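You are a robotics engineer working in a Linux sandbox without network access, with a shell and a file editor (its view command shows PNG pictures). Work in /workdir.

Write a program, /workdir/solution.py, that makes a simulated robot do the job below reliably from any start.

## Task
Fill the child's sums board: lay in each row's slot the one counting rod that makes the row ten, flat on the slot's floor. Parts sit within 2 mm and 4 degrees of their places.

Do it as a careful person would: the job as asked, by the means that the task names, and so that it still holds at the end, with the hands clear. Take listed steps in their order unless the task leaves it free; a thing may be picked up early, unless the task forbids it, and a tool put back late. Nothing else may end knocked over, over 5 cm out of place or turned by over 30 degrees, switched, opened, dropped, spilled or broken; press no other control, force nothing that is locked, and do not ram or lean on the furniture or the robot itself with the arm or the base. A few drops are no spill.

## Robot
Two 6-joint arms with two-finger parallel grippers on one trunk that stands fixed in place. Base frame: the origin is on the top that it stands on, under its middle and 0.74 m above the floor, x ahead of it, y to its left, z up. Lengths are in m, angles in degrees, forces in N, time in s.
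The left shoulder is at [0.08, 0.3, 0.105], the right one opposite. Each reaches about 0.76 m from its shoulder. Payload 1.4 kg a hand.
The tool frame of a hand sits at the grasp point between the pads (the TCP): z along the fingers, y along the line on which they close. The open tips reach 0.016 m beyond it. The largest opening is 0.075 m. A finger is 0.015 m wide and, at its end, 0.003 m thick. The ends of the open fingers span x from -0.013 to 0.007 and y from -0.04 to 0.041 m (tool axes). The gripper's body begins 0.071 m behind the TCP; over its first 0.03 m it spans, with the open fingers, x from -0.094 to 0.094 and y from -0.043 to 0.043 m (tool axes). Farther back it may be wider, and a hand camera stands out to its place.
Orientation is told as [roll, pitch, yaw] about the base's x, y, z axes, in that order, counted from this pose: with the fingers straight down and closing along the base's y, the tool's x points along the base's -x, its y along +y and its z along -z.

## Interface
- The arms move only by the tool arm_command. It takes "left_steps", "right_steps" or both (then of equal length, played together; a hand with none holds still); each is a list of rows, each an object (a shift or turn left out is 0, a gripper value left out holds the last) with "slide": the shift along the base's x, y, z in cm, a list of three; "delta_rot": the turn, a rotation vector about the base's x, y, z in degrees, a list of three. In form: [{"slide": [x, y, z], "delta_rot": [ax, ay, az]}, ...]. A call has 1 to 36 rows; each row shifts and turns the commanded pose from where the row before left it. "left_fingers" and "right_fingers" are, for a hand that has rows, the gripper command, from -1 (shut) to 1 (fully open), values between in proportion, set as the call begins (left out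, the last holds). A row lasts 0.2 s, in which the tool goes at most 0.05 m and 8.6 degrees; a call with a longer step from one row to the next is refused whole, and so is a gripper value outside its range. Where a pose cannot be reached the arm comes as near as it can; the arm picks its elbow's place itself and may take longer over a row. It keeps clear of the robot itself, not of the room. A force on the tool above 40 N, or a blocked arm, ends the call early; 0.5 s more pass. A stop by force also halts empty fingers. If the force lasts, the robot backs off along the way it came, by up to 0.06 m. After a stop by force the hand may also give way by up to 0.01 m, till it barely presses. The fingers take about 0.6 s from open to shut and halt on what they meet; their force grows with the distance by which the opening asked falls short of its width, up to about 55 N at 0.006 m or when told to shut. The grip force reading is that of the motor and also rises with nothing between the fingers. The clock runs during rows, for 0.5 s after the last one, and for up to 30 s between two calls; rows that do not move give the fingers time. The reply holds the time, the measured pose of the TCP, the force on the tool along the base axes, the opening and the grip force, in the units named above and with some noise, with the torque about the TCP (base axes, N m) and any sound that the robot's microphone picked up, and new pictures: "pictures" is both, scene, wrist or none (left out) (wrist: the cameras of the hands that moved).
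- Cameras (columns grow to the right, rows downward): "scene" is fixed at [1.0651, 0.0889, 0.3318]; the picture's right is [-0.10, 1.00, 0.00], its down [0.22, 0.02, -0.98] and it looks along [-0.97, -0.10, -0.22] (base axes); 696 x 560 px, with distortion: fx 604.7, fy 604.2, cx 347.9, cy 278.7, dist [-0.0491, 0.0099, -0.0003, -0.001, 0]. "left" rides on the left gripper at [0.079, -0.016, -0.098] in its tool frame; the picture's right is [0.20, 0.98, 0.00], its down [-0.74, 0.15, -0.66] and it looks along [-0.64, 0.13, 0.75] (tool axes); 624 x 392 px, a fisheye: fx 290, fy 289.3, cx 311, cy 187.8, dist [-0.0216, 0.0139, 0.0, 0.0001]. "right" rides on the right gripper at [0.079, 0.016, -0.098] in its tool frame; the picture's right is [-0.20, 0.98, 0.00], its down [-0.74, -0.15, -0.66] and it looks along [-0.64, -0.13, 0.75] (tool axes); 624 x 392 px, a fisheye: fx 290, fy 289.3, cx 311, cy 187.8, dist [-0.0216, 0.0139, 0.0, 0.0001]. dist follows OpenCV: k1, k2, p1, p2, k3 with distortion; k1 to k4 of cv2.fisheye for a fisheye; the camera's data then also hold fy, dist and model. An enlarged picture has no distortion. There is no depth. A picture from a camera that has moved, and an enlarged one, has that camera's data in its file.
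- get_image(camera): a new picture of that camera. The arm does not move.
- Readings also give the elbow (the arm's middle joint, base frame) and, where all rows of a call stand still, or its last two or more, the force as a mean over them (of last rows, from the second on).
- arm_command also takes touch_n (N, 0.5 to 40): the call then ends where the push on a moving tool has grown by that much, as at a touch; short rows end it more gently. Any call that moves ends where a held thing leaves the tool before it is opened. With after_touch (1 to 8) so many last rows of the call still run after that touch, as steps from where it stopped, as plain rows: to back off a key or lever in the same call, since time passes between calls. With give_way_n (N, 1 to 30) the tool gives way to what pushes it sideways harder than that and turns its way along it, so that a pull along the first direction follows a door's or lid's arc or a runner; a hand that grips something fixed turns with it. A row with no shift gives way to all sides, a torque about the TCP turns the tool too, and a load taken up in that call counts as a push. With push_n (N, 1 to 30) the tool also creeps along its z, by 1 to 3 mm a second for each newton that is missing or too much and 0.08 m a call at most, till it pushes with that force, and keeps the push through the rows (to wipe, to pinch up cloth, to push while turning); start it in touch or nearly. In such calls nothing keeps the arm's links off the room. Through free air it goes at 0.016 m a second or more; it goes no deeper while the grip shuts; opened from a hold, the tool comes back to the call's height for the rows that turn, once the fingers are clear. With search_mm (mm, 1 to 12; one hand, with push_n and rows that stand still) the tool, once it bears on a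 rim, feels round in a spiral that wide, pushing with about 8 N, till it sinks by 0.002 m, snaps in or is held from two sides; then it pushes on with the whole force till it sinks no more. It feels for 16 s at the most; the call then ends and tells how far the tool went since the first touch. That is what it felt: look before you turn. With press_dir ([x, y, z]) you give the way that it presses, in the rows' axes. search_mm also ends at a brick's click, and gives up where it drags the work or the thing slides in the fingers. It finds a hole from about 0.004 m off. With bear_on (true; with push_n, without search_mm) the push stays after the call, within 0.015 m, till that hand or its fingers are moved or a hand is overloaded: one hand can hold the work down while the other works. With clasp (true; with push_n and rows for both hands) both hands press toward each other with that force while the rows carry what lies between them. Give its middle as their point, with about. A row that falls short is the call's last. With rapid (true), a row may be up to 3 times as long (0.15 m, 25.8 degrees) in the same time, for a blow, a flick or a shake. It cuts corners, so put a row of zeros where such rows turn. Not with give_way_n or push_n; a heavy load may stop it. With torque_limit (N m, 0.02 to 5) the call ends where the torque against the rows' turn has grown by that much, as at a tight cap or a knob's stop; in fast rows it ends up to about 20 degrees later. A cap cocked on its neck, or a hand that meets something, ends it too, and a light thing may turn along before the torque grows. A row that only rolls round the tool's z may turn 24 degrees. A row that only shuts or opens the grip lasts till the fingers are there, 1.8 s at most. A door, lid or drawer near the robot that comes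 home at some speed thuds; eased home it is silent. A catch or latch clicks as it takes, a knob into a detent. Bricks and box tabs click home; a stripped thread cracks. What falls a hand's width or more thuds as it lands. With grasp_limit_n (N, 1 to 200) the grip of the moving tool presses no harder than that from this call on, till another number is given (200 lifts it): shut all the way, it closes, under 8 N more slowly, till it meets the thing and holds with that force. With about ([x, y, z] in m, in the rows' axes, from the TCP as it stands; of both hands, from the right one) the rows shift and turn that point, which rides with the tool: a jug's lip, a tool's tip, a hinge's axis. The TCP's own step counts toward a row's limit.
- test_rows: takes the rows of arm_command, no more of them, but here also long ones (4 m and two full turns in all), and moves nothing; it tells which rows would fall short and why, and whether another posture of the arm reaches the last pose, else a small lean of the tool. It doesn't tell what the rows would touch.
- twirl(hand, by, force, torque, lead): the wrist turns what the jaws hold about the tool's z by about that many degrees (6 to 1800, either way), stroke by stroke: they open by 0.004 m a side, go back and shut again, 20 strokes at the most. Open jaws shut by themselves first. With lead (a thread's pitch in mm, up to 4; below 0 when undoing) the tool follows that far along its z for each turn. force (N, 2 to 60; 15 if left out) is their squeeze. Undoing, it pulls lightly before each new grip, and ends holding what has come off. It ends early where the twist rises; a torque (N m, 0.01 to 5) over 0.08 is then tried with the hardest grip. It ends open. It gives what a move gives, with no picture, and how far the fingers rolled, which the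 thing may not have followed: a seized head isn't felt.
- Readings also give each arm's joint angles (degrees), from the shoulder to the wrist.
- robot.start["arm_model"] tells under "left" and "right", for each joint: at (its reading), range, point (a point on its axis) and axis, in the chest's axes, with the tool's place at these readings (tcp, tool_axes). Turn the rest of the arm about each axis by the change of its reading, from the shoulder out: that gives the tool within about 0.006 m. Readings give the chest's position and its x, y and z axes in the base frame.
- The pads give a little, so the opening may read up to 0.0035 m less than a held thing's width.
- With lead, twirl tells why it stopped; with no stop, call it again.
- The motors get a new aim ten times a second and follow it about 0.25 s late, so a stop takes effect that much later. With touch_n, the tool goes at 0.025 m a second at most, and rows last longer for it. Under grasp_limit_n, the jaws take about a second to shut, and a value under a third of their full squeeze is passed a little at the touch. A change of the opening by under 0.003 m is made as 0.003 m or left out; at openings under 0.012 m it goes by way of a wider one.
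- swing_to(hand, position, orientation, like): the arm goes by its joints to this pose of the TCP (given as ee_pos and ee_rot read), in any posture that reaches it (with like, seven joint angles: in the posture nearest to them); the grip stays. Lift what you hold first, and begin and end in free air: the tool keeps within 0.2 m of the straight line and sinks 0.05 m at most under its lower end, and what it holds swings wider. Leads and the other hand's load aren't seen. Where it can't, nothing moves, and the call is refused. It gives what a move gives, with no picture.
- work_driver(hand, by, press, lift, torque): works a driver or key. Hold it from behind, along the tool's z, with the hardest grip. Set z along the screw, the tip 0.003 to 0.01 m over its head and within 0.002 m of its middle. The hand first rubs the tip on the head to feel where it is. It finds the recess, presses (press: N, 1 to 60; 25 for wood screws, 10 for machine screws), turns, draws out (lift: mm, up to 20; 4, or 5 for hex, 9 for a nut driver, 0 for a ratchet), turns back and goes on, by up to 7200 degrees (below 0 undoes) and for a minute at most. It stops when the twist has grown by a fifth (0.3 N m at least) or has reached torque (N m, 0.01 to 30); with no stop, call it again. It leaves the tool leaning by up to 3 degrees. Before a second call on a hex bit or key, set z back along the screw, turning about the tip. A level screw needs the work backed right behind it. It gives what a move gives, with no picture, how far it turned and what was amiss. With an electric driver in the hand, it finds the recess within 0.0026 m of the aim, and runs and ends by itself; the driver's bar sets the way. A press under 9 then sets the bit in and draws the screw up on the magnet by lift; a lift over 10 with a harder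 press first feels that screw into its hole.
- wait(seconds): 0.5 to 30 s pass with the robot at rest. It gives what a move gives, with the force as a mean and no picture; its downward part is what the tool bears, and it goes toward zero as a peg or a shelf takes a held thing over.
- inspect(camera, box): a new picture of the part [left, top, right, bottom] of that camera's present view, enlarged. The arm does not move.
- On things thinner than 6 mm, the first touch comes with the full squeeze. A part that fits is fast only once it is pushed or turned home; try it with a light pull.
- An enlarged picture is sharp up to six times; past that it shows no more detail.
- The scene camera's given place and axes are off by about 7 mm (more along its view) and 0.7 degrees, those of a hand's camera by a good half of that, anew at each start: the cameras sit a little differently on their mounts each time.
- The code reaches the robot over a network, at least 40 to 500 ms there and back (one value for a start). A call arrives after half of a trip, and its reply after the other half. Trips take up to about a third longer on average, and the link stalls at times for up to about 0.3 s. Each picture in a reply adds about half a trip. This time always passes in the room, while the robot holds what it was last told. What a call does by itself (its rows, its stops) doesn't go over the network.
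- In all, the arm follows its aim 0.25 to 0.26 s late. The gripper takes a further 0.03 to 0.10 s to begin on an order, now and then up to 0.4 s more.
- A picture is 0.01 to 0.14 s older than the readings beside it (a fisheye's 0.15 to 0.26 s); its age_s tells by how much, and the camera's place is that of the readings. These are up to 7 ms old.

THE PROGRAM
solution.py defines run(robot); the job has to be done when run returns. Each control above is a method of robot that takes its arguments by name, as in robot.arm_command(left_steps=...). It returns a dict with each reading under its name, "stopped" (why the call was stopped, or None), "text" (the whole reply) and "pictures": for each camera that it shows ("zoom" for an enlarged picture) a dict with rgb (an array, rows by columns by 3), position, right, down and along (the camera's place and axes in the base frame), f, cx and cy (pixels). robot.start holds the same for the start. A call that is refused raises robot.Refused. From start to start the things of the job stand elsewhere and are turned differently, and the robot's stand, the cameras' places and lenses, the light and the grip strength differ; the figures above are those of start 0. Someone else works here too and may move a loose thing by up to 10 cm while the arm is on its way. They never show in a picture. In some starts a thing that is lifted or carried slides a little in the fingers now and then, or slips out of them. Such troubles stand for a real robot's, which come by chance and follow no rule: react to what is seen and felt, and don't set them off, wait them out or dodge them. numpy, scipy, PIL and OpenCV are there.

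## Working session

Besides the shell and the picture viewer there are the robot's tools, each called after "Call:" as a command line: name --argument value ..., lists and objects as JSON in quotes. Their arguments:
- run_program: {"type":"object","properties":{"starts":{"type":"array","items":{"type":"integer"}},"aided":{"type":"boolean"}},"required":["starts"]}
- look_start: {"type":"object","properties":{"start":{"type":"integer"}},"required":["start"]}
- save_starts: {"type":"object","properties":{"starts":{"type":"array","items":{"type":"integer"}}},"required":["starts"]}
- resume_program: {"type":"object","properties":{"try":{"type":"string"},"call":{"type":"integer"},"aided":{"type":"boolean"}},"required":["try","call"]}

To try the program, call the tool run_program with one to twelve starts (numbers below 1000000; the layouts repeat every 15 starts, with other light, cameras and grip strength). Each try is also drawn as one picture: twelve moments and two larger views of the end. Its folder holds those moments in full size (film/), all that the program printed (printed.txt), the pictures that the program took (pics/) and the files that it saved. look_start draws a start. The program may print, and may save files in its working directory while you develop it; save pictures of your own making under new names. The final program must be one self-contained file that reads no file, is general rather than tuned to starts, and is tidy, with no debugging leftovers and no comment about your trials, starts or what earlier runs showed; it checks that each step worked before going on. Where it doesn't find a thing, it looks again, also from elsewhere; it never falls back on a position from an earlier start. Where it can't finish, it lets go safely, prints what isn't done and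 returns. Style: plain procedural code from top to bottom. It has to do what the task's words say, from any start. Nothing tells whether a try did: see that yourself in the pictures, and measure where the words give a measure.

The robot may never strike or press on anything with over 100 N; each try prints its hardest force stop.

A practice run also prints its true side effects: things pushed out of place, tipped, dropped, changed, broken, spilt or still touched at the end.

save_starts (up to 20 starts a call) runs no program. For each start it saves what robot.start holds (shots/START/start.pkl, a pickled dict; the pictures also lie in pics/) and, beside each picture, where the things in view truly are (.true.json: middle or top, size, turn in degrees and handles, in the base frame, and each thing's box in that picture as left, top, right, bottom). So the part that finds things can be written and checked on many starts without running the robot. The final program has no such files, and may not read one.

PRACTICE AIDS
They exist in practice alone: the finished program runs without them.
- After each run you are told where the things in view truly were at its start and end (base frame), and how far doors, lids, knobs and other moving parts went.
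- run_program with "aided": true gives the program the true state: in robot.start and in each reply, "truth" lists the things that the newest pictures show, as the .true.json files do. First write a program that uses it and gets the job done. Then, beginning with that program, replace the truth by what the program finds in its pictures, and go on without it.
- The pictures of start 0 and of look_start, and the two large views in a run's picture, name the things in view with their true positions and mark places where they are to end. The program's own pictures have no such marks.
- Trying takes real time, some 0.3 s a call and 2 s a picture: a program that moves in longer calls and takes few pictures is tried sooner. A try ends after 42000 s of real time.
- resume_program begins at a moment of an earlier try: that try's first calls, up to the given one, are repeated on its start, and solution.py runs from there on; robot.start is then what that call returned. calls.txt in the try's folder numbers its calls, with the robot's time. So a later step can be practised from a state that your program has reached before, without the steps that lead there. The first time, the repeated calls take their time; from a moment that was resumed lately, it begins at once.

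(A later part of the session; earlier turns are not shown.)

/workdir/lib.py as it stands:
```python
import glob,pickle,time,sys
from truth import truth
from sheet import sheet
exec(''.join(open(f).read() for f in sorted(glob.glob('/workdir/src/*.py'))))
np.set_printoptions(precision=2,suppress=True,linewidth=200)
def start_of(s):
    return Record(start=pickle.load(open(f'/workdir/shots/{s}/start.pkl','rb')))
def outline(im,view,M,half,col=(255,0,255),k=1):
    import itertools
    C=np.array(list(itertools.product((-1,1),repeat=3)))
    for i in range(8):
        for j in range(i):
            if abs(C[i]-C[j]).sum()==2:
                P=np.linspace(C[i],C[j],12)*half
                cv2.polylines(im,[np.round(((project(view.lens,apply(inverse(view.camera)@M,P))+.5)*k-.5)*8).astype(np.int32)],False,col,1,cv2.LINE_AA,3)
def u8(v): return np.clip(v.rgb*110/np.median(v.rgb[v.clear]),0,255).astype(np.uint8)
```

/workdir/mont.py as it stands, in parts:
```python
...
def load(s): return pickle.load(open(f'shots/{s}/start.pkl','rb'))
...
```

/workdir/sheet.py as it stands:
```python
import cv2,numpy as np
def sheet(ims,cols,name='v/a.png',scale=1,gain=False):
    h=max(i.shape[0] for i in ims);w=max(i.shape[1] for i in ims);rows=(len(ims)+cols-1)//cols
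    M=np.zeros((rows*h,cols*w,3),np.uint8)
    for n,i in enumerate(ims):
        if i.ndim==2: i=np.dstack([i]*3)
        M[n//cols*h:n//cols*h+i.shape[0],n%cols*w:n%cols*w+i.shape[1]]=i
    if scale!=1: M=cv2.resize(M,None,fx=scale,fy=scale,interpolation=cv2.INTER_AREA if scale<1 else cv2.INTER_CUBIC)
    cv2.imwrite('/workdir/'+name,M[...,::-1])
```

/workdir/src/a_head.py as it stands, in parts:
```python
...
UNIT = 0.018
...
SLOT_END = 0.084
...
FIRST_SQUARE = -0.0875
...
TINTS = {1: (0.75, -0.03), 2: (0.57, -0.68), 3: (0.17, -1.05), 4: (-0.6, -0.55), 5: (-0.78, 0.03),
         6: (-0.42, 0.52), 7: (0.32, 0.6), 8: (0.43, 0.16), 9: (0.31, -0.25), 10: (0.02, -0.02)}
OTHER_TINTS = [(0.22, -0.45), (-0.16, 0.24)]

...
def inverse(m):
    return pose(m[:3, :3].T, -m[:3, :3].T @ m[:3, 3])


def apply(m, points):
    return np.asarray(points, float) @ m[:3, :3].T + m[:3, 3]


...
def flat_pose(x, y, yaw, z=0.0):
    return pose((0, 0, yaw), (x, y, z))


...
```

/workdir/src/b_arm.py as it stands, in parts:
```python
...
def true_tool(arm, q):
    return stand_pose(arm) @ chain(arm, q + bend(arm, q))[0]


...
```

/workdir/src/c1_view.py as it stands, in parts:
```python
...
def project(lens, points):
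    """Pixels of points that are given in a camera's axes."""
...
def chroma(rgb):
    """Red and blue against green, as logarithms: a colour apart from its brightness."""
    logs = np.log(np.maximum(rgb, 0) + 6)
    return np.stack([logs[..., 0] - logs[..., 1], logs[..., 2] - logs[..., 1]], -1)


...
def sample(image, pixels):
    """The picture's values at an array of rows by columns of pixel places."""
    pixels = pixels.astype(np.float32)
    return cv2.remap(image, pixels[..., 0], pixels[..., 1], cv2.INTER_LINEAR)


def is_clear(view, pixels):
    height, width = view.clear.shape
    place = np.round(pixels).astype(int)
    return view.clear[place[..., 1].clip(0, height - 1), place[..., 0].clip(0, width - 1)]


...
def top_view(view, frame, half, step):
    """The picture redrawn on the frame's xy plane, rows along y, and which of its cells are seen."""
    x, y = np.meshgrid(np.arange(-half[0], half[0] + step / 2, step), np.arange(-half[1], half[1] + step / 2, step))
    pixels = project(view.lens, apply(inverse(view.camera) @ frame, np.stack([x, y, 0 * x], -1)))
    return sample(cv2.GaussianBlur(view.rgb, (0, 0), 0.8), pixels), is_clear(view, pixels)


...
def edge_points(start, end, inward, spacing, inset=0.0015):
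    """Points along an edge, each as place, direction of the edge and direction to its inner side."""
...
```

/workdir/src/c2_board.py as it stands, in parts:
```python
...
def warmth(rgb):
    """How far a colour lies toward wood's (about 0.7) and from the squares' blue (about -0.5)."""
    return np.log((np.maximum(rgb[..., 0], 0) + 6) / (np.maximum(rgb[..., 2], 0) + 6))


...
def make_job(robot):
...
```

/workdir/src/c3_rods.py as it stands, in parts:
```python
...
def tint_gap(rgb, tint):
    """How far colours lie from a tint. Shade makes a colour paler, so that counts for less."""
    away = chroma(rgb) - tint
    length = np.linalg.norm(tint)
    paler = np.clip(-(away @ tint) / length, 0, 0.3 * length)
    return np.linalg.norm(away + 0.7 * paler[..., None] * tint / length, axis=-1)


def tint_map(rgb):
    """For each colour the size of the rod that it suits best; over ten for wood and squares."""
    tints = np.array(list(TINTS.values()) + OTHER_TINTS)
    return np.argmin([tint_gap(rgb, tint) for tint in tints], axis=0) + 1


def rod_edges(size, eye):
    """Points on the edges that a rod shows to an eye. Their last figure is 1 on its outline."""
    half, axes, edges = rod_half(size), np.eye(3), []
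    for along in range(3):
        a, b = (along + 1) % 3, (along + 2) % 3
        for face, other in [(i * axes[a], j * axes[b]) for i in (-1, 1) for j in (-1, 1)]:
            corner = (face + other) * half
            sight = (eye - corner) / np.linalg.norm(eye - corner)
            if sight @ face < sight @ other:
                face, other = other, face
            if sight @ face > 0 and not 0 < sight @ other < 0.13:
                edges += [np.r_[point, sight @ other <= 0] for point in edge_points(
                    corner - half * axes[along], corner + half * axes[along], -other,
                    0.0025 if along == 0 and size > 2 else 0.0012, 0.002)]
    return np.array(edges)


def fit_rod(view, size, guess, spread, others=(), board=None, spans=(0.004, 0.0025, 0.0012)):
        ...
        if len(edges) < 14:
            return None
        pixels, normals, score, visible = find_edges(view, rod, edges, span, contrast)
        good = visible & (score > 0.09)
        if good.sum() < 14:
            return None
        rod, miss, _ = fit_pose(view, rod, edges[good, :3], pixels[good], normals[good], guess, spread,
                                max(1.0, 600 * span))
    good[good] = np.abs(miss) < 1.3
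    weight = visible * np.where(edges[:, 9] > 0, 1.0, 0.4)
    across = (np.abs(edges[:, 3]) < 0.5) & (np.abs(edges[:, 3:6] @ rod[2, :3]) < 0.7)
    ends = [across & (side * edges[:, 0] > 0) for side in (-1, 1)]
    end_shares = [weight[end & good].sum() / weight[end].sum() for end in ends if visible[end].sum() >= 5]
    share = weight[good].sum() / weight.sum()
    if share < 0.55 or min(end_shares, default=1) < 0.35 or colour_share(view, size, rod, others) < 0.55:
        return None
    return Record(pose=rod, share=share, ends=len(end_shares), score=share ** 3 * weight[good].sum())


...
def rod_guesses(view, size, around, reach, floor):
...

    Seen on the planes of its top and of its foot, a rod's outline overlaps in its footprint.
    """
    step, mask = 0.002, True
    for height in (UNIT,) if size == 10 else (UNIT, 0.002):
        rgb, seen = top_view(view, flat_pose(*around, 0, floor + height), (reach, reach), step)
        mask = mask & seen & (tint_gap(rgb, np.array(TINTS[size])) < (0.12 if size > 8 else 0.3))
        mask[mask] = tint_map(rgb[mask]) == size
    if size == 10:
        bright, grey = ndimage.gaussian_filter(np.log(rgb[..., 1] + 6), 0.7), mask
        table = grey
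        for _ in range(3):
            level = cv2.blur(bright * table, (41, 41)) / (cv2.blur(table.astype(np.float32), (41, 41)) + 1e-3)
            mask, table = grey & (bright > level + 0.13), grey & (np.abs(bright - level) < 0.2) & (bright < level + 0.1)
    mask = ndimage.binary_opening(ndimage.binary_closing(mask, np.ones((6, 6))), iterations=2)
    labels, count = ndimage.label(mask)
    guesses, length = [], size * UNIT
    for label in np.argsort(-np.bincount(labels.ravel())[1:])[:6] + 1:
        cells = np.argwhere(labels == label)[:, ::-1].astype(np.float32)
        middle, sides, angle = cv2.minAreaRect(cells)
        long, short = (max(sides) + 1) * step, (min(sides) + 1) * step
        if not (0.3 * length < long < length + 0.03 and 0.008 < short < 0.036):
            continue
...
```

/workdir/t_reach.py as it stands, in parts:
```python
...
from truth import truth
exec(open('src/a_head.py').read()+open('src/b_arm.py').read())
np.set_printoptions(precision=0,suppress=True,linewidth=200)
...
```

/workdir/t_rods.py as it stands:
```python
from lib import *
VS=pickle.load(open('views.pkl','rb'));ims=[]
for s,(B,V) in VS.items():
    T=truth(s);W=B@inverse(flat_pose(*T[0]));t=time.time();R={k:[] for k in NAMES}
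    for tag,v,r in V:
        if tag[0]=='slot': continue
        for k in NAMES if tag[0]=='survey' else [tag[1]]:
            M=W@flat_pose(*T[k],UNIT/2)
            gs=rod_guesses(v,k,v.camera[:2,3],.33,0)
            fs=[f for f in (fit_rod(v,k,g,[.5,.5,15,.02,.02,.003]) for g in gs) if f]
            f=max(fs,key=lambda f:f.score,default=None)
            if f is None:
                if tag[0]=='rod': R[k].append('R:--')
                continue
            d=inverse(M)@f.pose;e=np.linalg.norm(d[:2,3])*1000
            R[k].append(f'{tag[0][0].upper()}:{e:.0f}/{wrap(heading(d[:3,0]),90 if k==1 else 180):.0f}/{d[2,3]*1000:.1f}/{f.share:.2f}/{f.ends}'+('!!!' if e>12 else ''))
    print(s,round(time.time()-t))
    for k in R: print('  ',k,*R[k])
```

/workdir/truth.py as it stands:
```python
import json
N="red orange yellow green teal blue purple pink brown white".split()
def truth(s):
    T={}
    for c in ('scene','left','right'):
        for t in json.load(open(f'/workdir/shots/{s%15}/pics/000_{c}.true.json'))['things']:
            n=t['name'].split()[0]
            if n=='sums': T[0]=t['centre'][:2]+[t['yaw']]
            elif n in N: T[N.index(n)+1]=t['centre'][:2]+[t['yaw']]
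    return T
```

View /workdir/v/a.png

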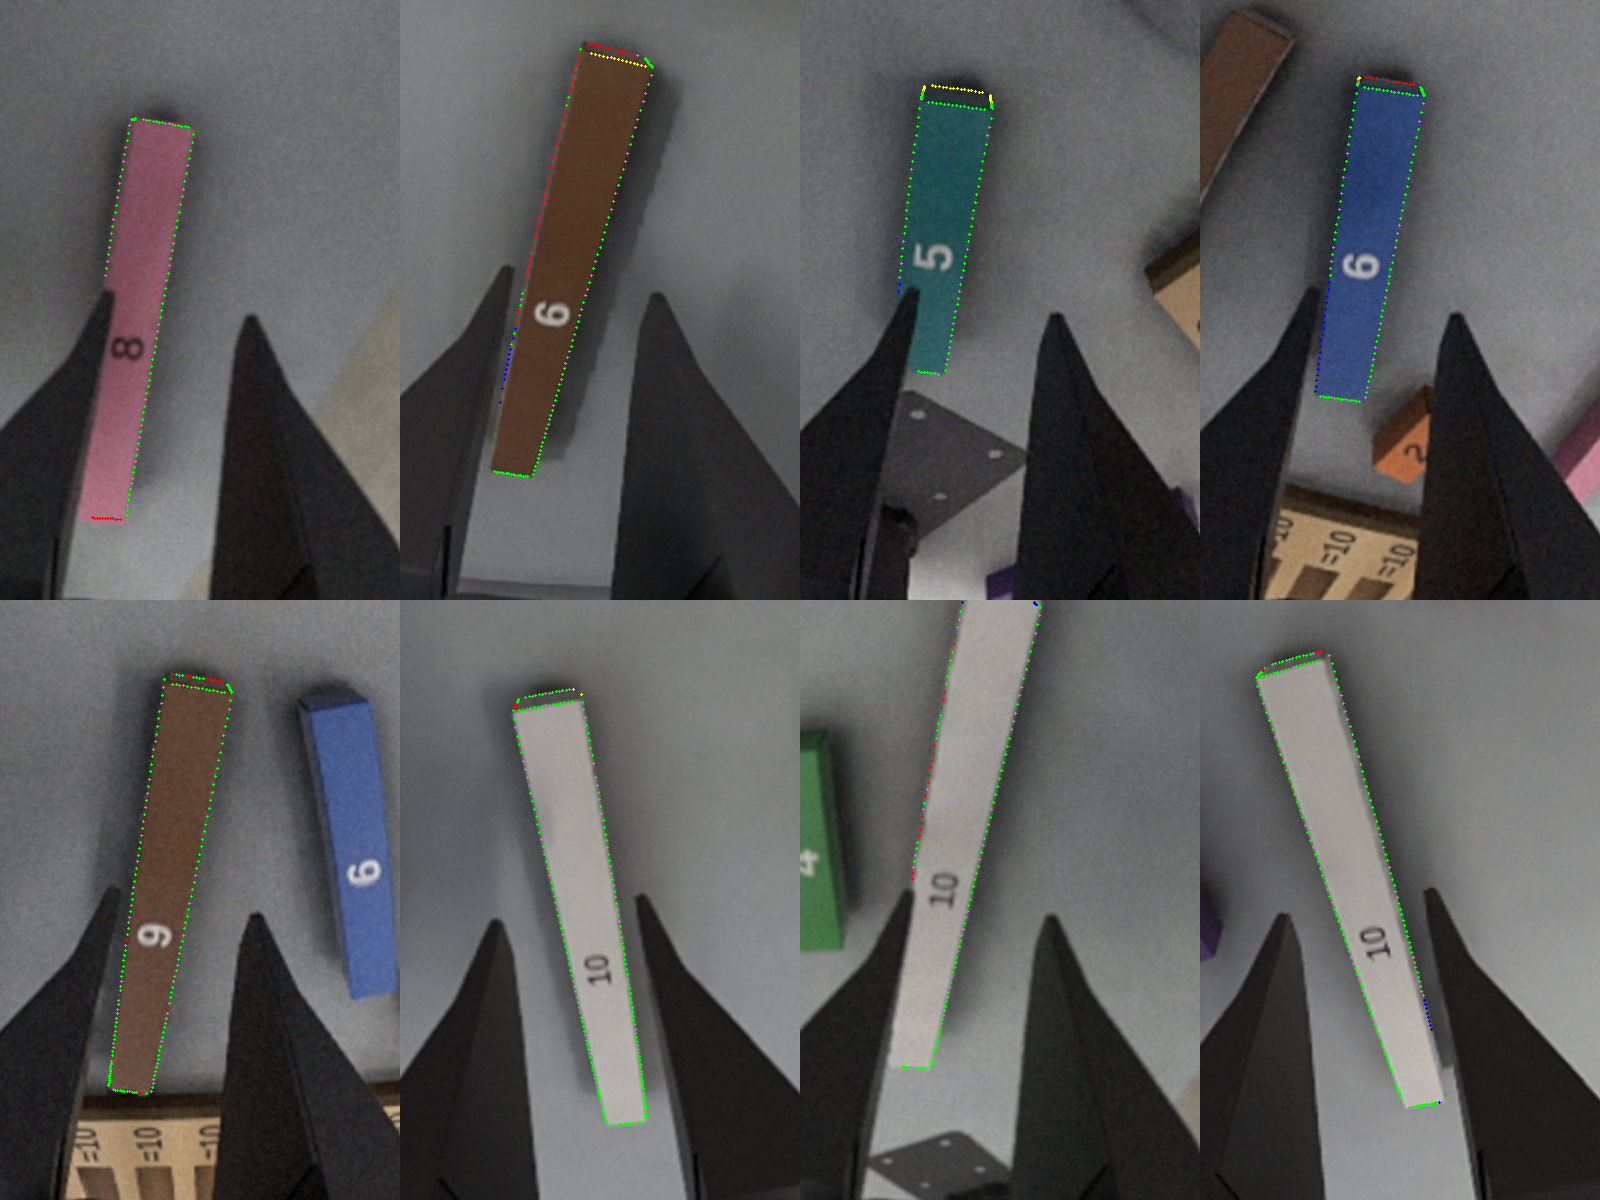

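```bash
cd /workdir && python - <<'E'
p='src/c3_rods.py';s=open(p).read()
s=s.replace('''            if sight @ face > 0 and not 0 < sight @ other < 0.13:
                edges += [np.r_[point, sight @ other <= 0] for point in edge_points(''','''            if sight @ face > 0.2:
                edges += [np.r_[point, sight @ other <= 0.2] for point in edge_points(''')
s=s.replace('''    good[good] = np.abs(miss) < 1.3
''','''    good[good] = np.abs(miss) < np.where(np.abs(edges[good, 3]) < 0.5, 2.0, 1.3)
''')
s=s.replace('''    end_shares = [weight[end & good].sum() / weight[end].sum() for end in ends if visible[end].sum() >= 5]
''','''    end_shares = [good[end].sum() / min(visible[end].sum(), 12) for end in ends if visible[end].sum() >= 5]
''')
s=s.replace("min(end_shares, default=1) < 0.35","min(end_shares, default=0) < 0.5")
open(p,'w').write(s)
E
cat > t_r5.py <<'E'
from lib import *
VS=pickle.load(open('views.pkl','rb'));ims=[]
for s,k in((14,10),(8,10),(27,10),(27,9)):
    B,V=VS[s];v=[v for tag,v,r in V if tag==('rod',k)][0];T=truth(s);M=B@inverse(flat_pose(*T[0]))@flat_pose(*T[k],UNIT/2)
    rgb,seen=top_view(v,flat_pose(*M[:2,3],0,UNIT),(.2,.2),.002)
    ims+=[(np.clip(rgb*1.3,0,255)*seen[...,None]).astype(np.uint8),np.clip(128+np.dstack([chroma(rgb)[...,0],0*rgb[...,0],chroma(rgb)[...,1]])*(1200 if k==10 else 250),0,255).astype(np.uint8)*seen[...,None],((tint_map(rgb)==k)*seen*120+120*(tint_gap(rgb,np.array(TINTS[k]))<.12)).astype(np.uint8)]
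sheet(ims,6,scale=1.5)
E
python t_r5.py
```

```text
(no output)
```

View /workdir/v/a.png

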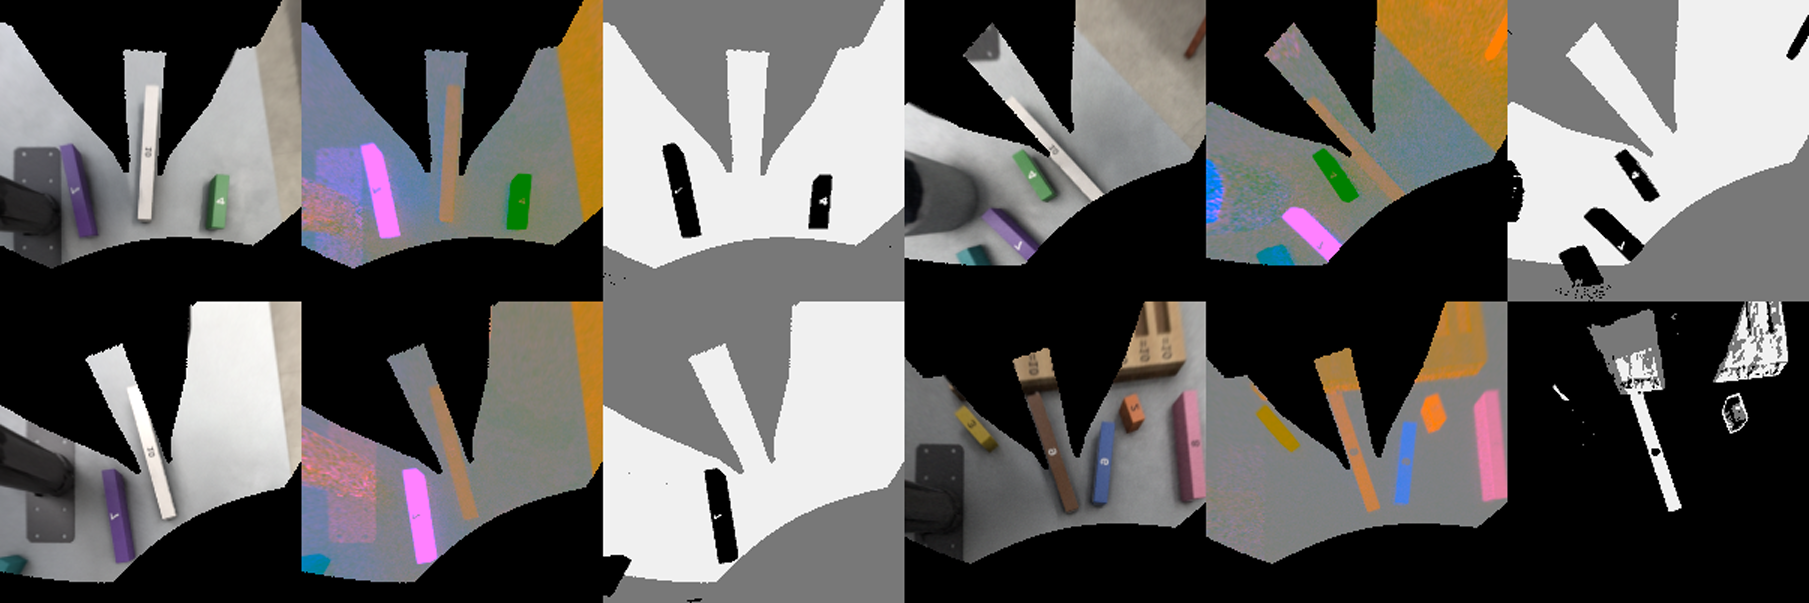

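```bash
cd /workdir && cat > t_col2.py <<'E'
from lib import *
VS=pickle.load(open('views.pkl','rb'))
for s,(B,V) in VS.items():
  out={}
  for name,pts in (('wood',[(x,(5-k)*.03,.016) for k in range(1,10) for x in np.linspace(-.09,.08,12)]),('floor',[(SLOT_END-x,(5.5-k)*.03,.0095) for k in range(2,11) for x in np.arange(.012,k*UNIT-.012,.01)]),('sq',[(FIRST_SQUARE+j*UNIT,(5.5-k)*.03,.016) for k in range(1,10) for j in range(10-k)])):
    C=[]
    for tag,v,r in V:
        if tag[0]=='rod': continue
        P=project(v.lens,apply(inverse(v.camera)@B,pts));ok=is_clear(v,P)
        if ok.sum()>15: C.append(np.median(chroma(sample(v.rgb,P[None,ok])[0]),0))
    out[name]=np.percentile(C,[0,50,100],axis=0).round(2).tolist()
  print(s,out)
E
python t_col2.py
```

```text
14 {'wood': [[0.13, -0.31], [0.15, -0.28], [0.17, -0.23]], 'floor': [[0.16, -0.38], [0.24, -0.29], [0.28, -0.23]], 'sq': [[-0.14, 0.13], [-0.12, 0.16], [-0.1, 0.17]]}
2 {'wood': [[0.14, -0.3], [0.16, -0.3], [0.19, -0.21]], 'floor': [[0.23, -0.36], [0.27, -0.33], [0.28, -0.23]], 'sq': [[-0.14, 0.07], [-0.14, 0.16], [-0.02, 0.21]]}
8 {'wood': [[0.13, -0.32], [0.17, -0.31], [0.19, -0.21]], 'floor': [[0.23, -0.4], [0.28, -0.38], [0.3, -0.24]], 'sq': [[-0.14, 0.11], [-0.12, 0.15], [-0.07, 0.16]]}
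9 {'wood': [[0.13, -0.3], [0.17, -0.29], [0.19, -0.19]], 'floor': [[0.16, -0.37], [0.26, -0.35], [0.29, -0.23]], 'sq': [[-0.14, 0.1], [-0.12, 0.15], [-0.06, 0.18]]}
20 {'wood': [[0.14, -0.3], [0.16, -0.25], [0.17, -0.22]], 'floor': [[0.17, -0.38], [0.23, -0.25], [0.28, -0.21]], 'sq': [[-0.13, 0.11], [-0.11, 0.15], [-0.09, 0.16]]}
27 {'wood': [[0.14, -0.29], [0.16, -0.27], [0.17, -0.24]], 'floor': [[0.19, -0.37], [0.25, -0.28], [0.29, -0.23]], 'sq': [[-0.13, 0.15], [-0.12, 0.16], [-0.1, 0.18]]}
```

```bash
cd /workdir && python - <<'E'
p='src/a_head.py';s=open(p).read()
s=s.replace("OTHER_TINTS = [(0.22, -0.45), (-0.16, 0.24)]","OTHER_TINTS = [(0.16, -0.29), (0.24, -0.36), (-0.12, 0.15)]").replace("9: (0.31, -0.25)","9: (0.32, -0.24)")
open(p,'w').write(s)
p='src/c3_rods.py';s=open(p).read()
a=s.index("    if size == 10:\n");b=s.index("    mask = ndimage.binary_opening")
s=s[:a]+'''    if size == 10:
        whiteness = ndimage.gaussian_filter(np.log(rgb[..., 1] + 6) / 0.3 + warmth(rgb) / 0.06, 0.8)
        grey = table = mask
        for _ in range(3):
            level = cv2.blur(whiteness * table, (35, 35)) / (cv2.blur(table.astype(np.float32), (35, 35)) + 1e-3)
            mask, table = grey & (whiteness > level + 1.0), grey & (np.abs(whiteness - level + 0.4) < 1.2)
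'''+s[b:]
open(p,'w').write(s)
E
python t_rods.py | grep -E '^[0-9]|!!|--|   (9|10) '
```

```text
14 4
   9 S:2/-1/-0.3/1.00/1 S:2/-1/-0.6/1.00/2 S:2/-1/-0.4/1.00/2 R:1/-1/-1.1/1.00/2
   10 S:3/-1/0.4/1.00/1 R:3/-1/-0.7/1.00/2
2 4
   9 S:2/-1/-0.4/0.97/2 S:1/-1/-0.4/0.98/2 S:1047/90/-0.3/0.98/1!!! R:1/-1/-0.7/0.99/2
   10 S:1/-1/-1.2/0.85/2 S:2/-0/-0.4/0.72/2 S:2/-0/0.2/0.82/2 S:3/-0/0.2/0.88/1 R:2/-0/2.4/1.00/2
8 4
   9 S:1/-0/-0.6/0.93/2 S:1/0/-0.3/0.92/2 S:1072/85/-0.1/0.77/2!!! R:3/-0/2.1/1.00/2
   10 S:0/-0/-1.1/0.60/2 S:2/-0/0.1/0.61/2 S:1/-0/-0.7/0.94/1 S:1/-1/-1.0/0.89/2 R:2/-1/0.6/1.00/1
9 4
   9 S:1/-1/0.0/0.99/2 R:4/-1/1.3/0.99/2
   10 S:2/-0/-1.1/0.71/2 S:3/-1/-0.6/0.91/2 S:3/-0/-1.0/0.84/2 S:2/-1/-1.0/0.94/1 R:6/-1/1.8/0.94/1
20 4
   9 S:1/-0/-0.3/0.99/2 R:2/-1/0.5/0.90/2
   10 S:0/0/-1.4/0.92/2 S:2/0/-1.7/0.93/2 S:1/0/-1.4/0.92/1 R:3/0/-0.6/0.84/2
27 4
   9 S:3/-0/-0.3/0.96/1 S:2/0/0.0/0.80/2 S:3/0/-0.2/1.00/1 R:3/-0/-0.1/1.00/2
   10 S:2/0/-0.2/1.00/1 R:1/0/1.2/0.98/2
```

```bash
cd /workdir && df -h . | tail -1; ls runs/005_start14 runs/005_start14/pics | head -20; head -5 runs/005_start14/calls.txt; python - <<'E'
from lib import *
rb=start_of(0);j=make_job(rb)
for a in j.arms:
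    print(a.limits.T,a.base,a.axes[[0,5]])
    for q in ([0,-10,95,85,90,0],[0,15,70,85,90,0],[0,25,60,80,90,0],[0,35,45,80,90,0]):
        T=true_tool(a,np.array(q,float));print(q,T[:3,3],T[:3,2],(T@a.mount)[:3,3])
L=pickle.load(open('runs/005_start14/log.pkl','rb'));print(L[8][4]['text'][:900]);print([k for k in L[8][4]])
E
```

```text
/dev/vda        252G  2.4G   79G   3% /
runs/005_start14:
calls.txt
film
film.png
log.pkl
pics
printed.txt
solution.py

runs/005_start14/pics:
000_left.json
000_left.png
000_right.json
000_right.png
000_scene.json
000_scene.png
001_left.json
001_left.png
002_left.json
002_left.png
1 2.1 s arm_command
2 4.5 s arm_command
3 7.0 s arm_command
4 10.8 s arm_command
5 12.9 s arm_command
[[-148.  -88.    2.  -88.    2. -118.]
 [ 173.  118.  175.   88.  178.  118.]] [0.06 0.3 ] [[ 0.    0.   -1.  ]
 [ 0.    0.01  1.  ]]
[0, -10, 95, 85, 90, 0] [0.27 0.3  0.2 ] [ 0.18  0.   -0.98] [0.17 0.28 0.28]
[0, 15, 70, 85, 90, 0] [0.38 0.3  0.2 ] [ 0.18  0.   -0.98] [0.29 0.28 0.28]
[0, 25, 60, 80, 90, 0] [0.45 0.3  0.18] [ 0.26  0.   -0.97] [0.35 0.28 0.26]
[0, 35, 45, 80, 90, 0] [0.5  0.3  0.18] [ 0.34  0.   -0.94] [0.39 0.28 0.25]
[[-148.  -88.    2.  -88.    2. -118.]
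 [ 173.  118.  175.   88.  178.  118.]] [ 0.06 -0.3 ] [[ 0.    0.    1.  ]
 [-0.04  0.01 -1.  ]]
[0, -10, 95, 85, 90, 0] [ 0.27 -0.3   0.2 ] [ 0.18 -0.   -0.98] [ 0.18 -0.28  0.29]
[0, 15, 70, 85, 90, 0] [ 0.38 -0.3   0.2 ] [ 0.18 -0.   -0.98] [ 0.29 -0.28  0.28]
[0, 25, 60, 80, 90, 0] [ 0.45 -0.3   0.18] [ 0.26 -0.   -0.97] [ 0.35 -0.28  0.26]
[0, 35, 45, 80, 90, 0] [ 0.5  -0.3   0.18] [ 0.34 -0.   -0.94] [ 0.4  -0.28  0.25]
t: 49.7
left_ee_pos: [0.2435, 0.1918, 0.069]
left_ee_rot: [0.4, -8.3, -107.0]
left_force: [2.1, -0.7, 1.2]
left_ft_torque: [0.05, 0.03, 0.0]
left_opening: 0.032
left_grasp_force: 0.0
left_joint angles: [35.6, -11.8, 0.0, 126.9, 61.8, 82.3, -71.2]
left_elbow: [0.0329, 0.32, 0.3639]
right_ee_pos: [0.2689, -0.3009, 0.1996]
right_ee_rot: [-0.6, -9.7, -0.2]
right_force: [1.3, -0.7, 1.6]
right_ft_torque: [-0.02, -0.02, 0.02]
right_opening: 0.032
right_grasp_force: 0.1
right_joint angles: [0.2, -10.4, 0.0, 95.8, 84.9, 90.7, 0.4]
right_elbow: [0.032, -0.3001, 0.3649]
left joints allow a turn about the tool's z of: [40.0, -210.0]
chest position: [-0.0, -0.0001, 0.1049]
chest axes: [[1.0, 0.0, 0.0], [0.0, 1.0, 0.0], [0.0, 0.0, 1.0]]
['stopped', 'text', 't', 'left_ee_pos', 'left_ee_rot', 'left_force', 'left_ft_torque', 'left_opening', 'left_grasp_force', 'left_joint angles', 'left_elbow', 'right_ee_pos', 'right_ee_rot', 'right_force', 'right_ft_torque', 'right_opening', 'right_grasp_force', 'right_joint angles', 'right_elbow', "left joints allow a turn about the tool's z of", 'chest position', 'chest axes', 'pictures']
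```

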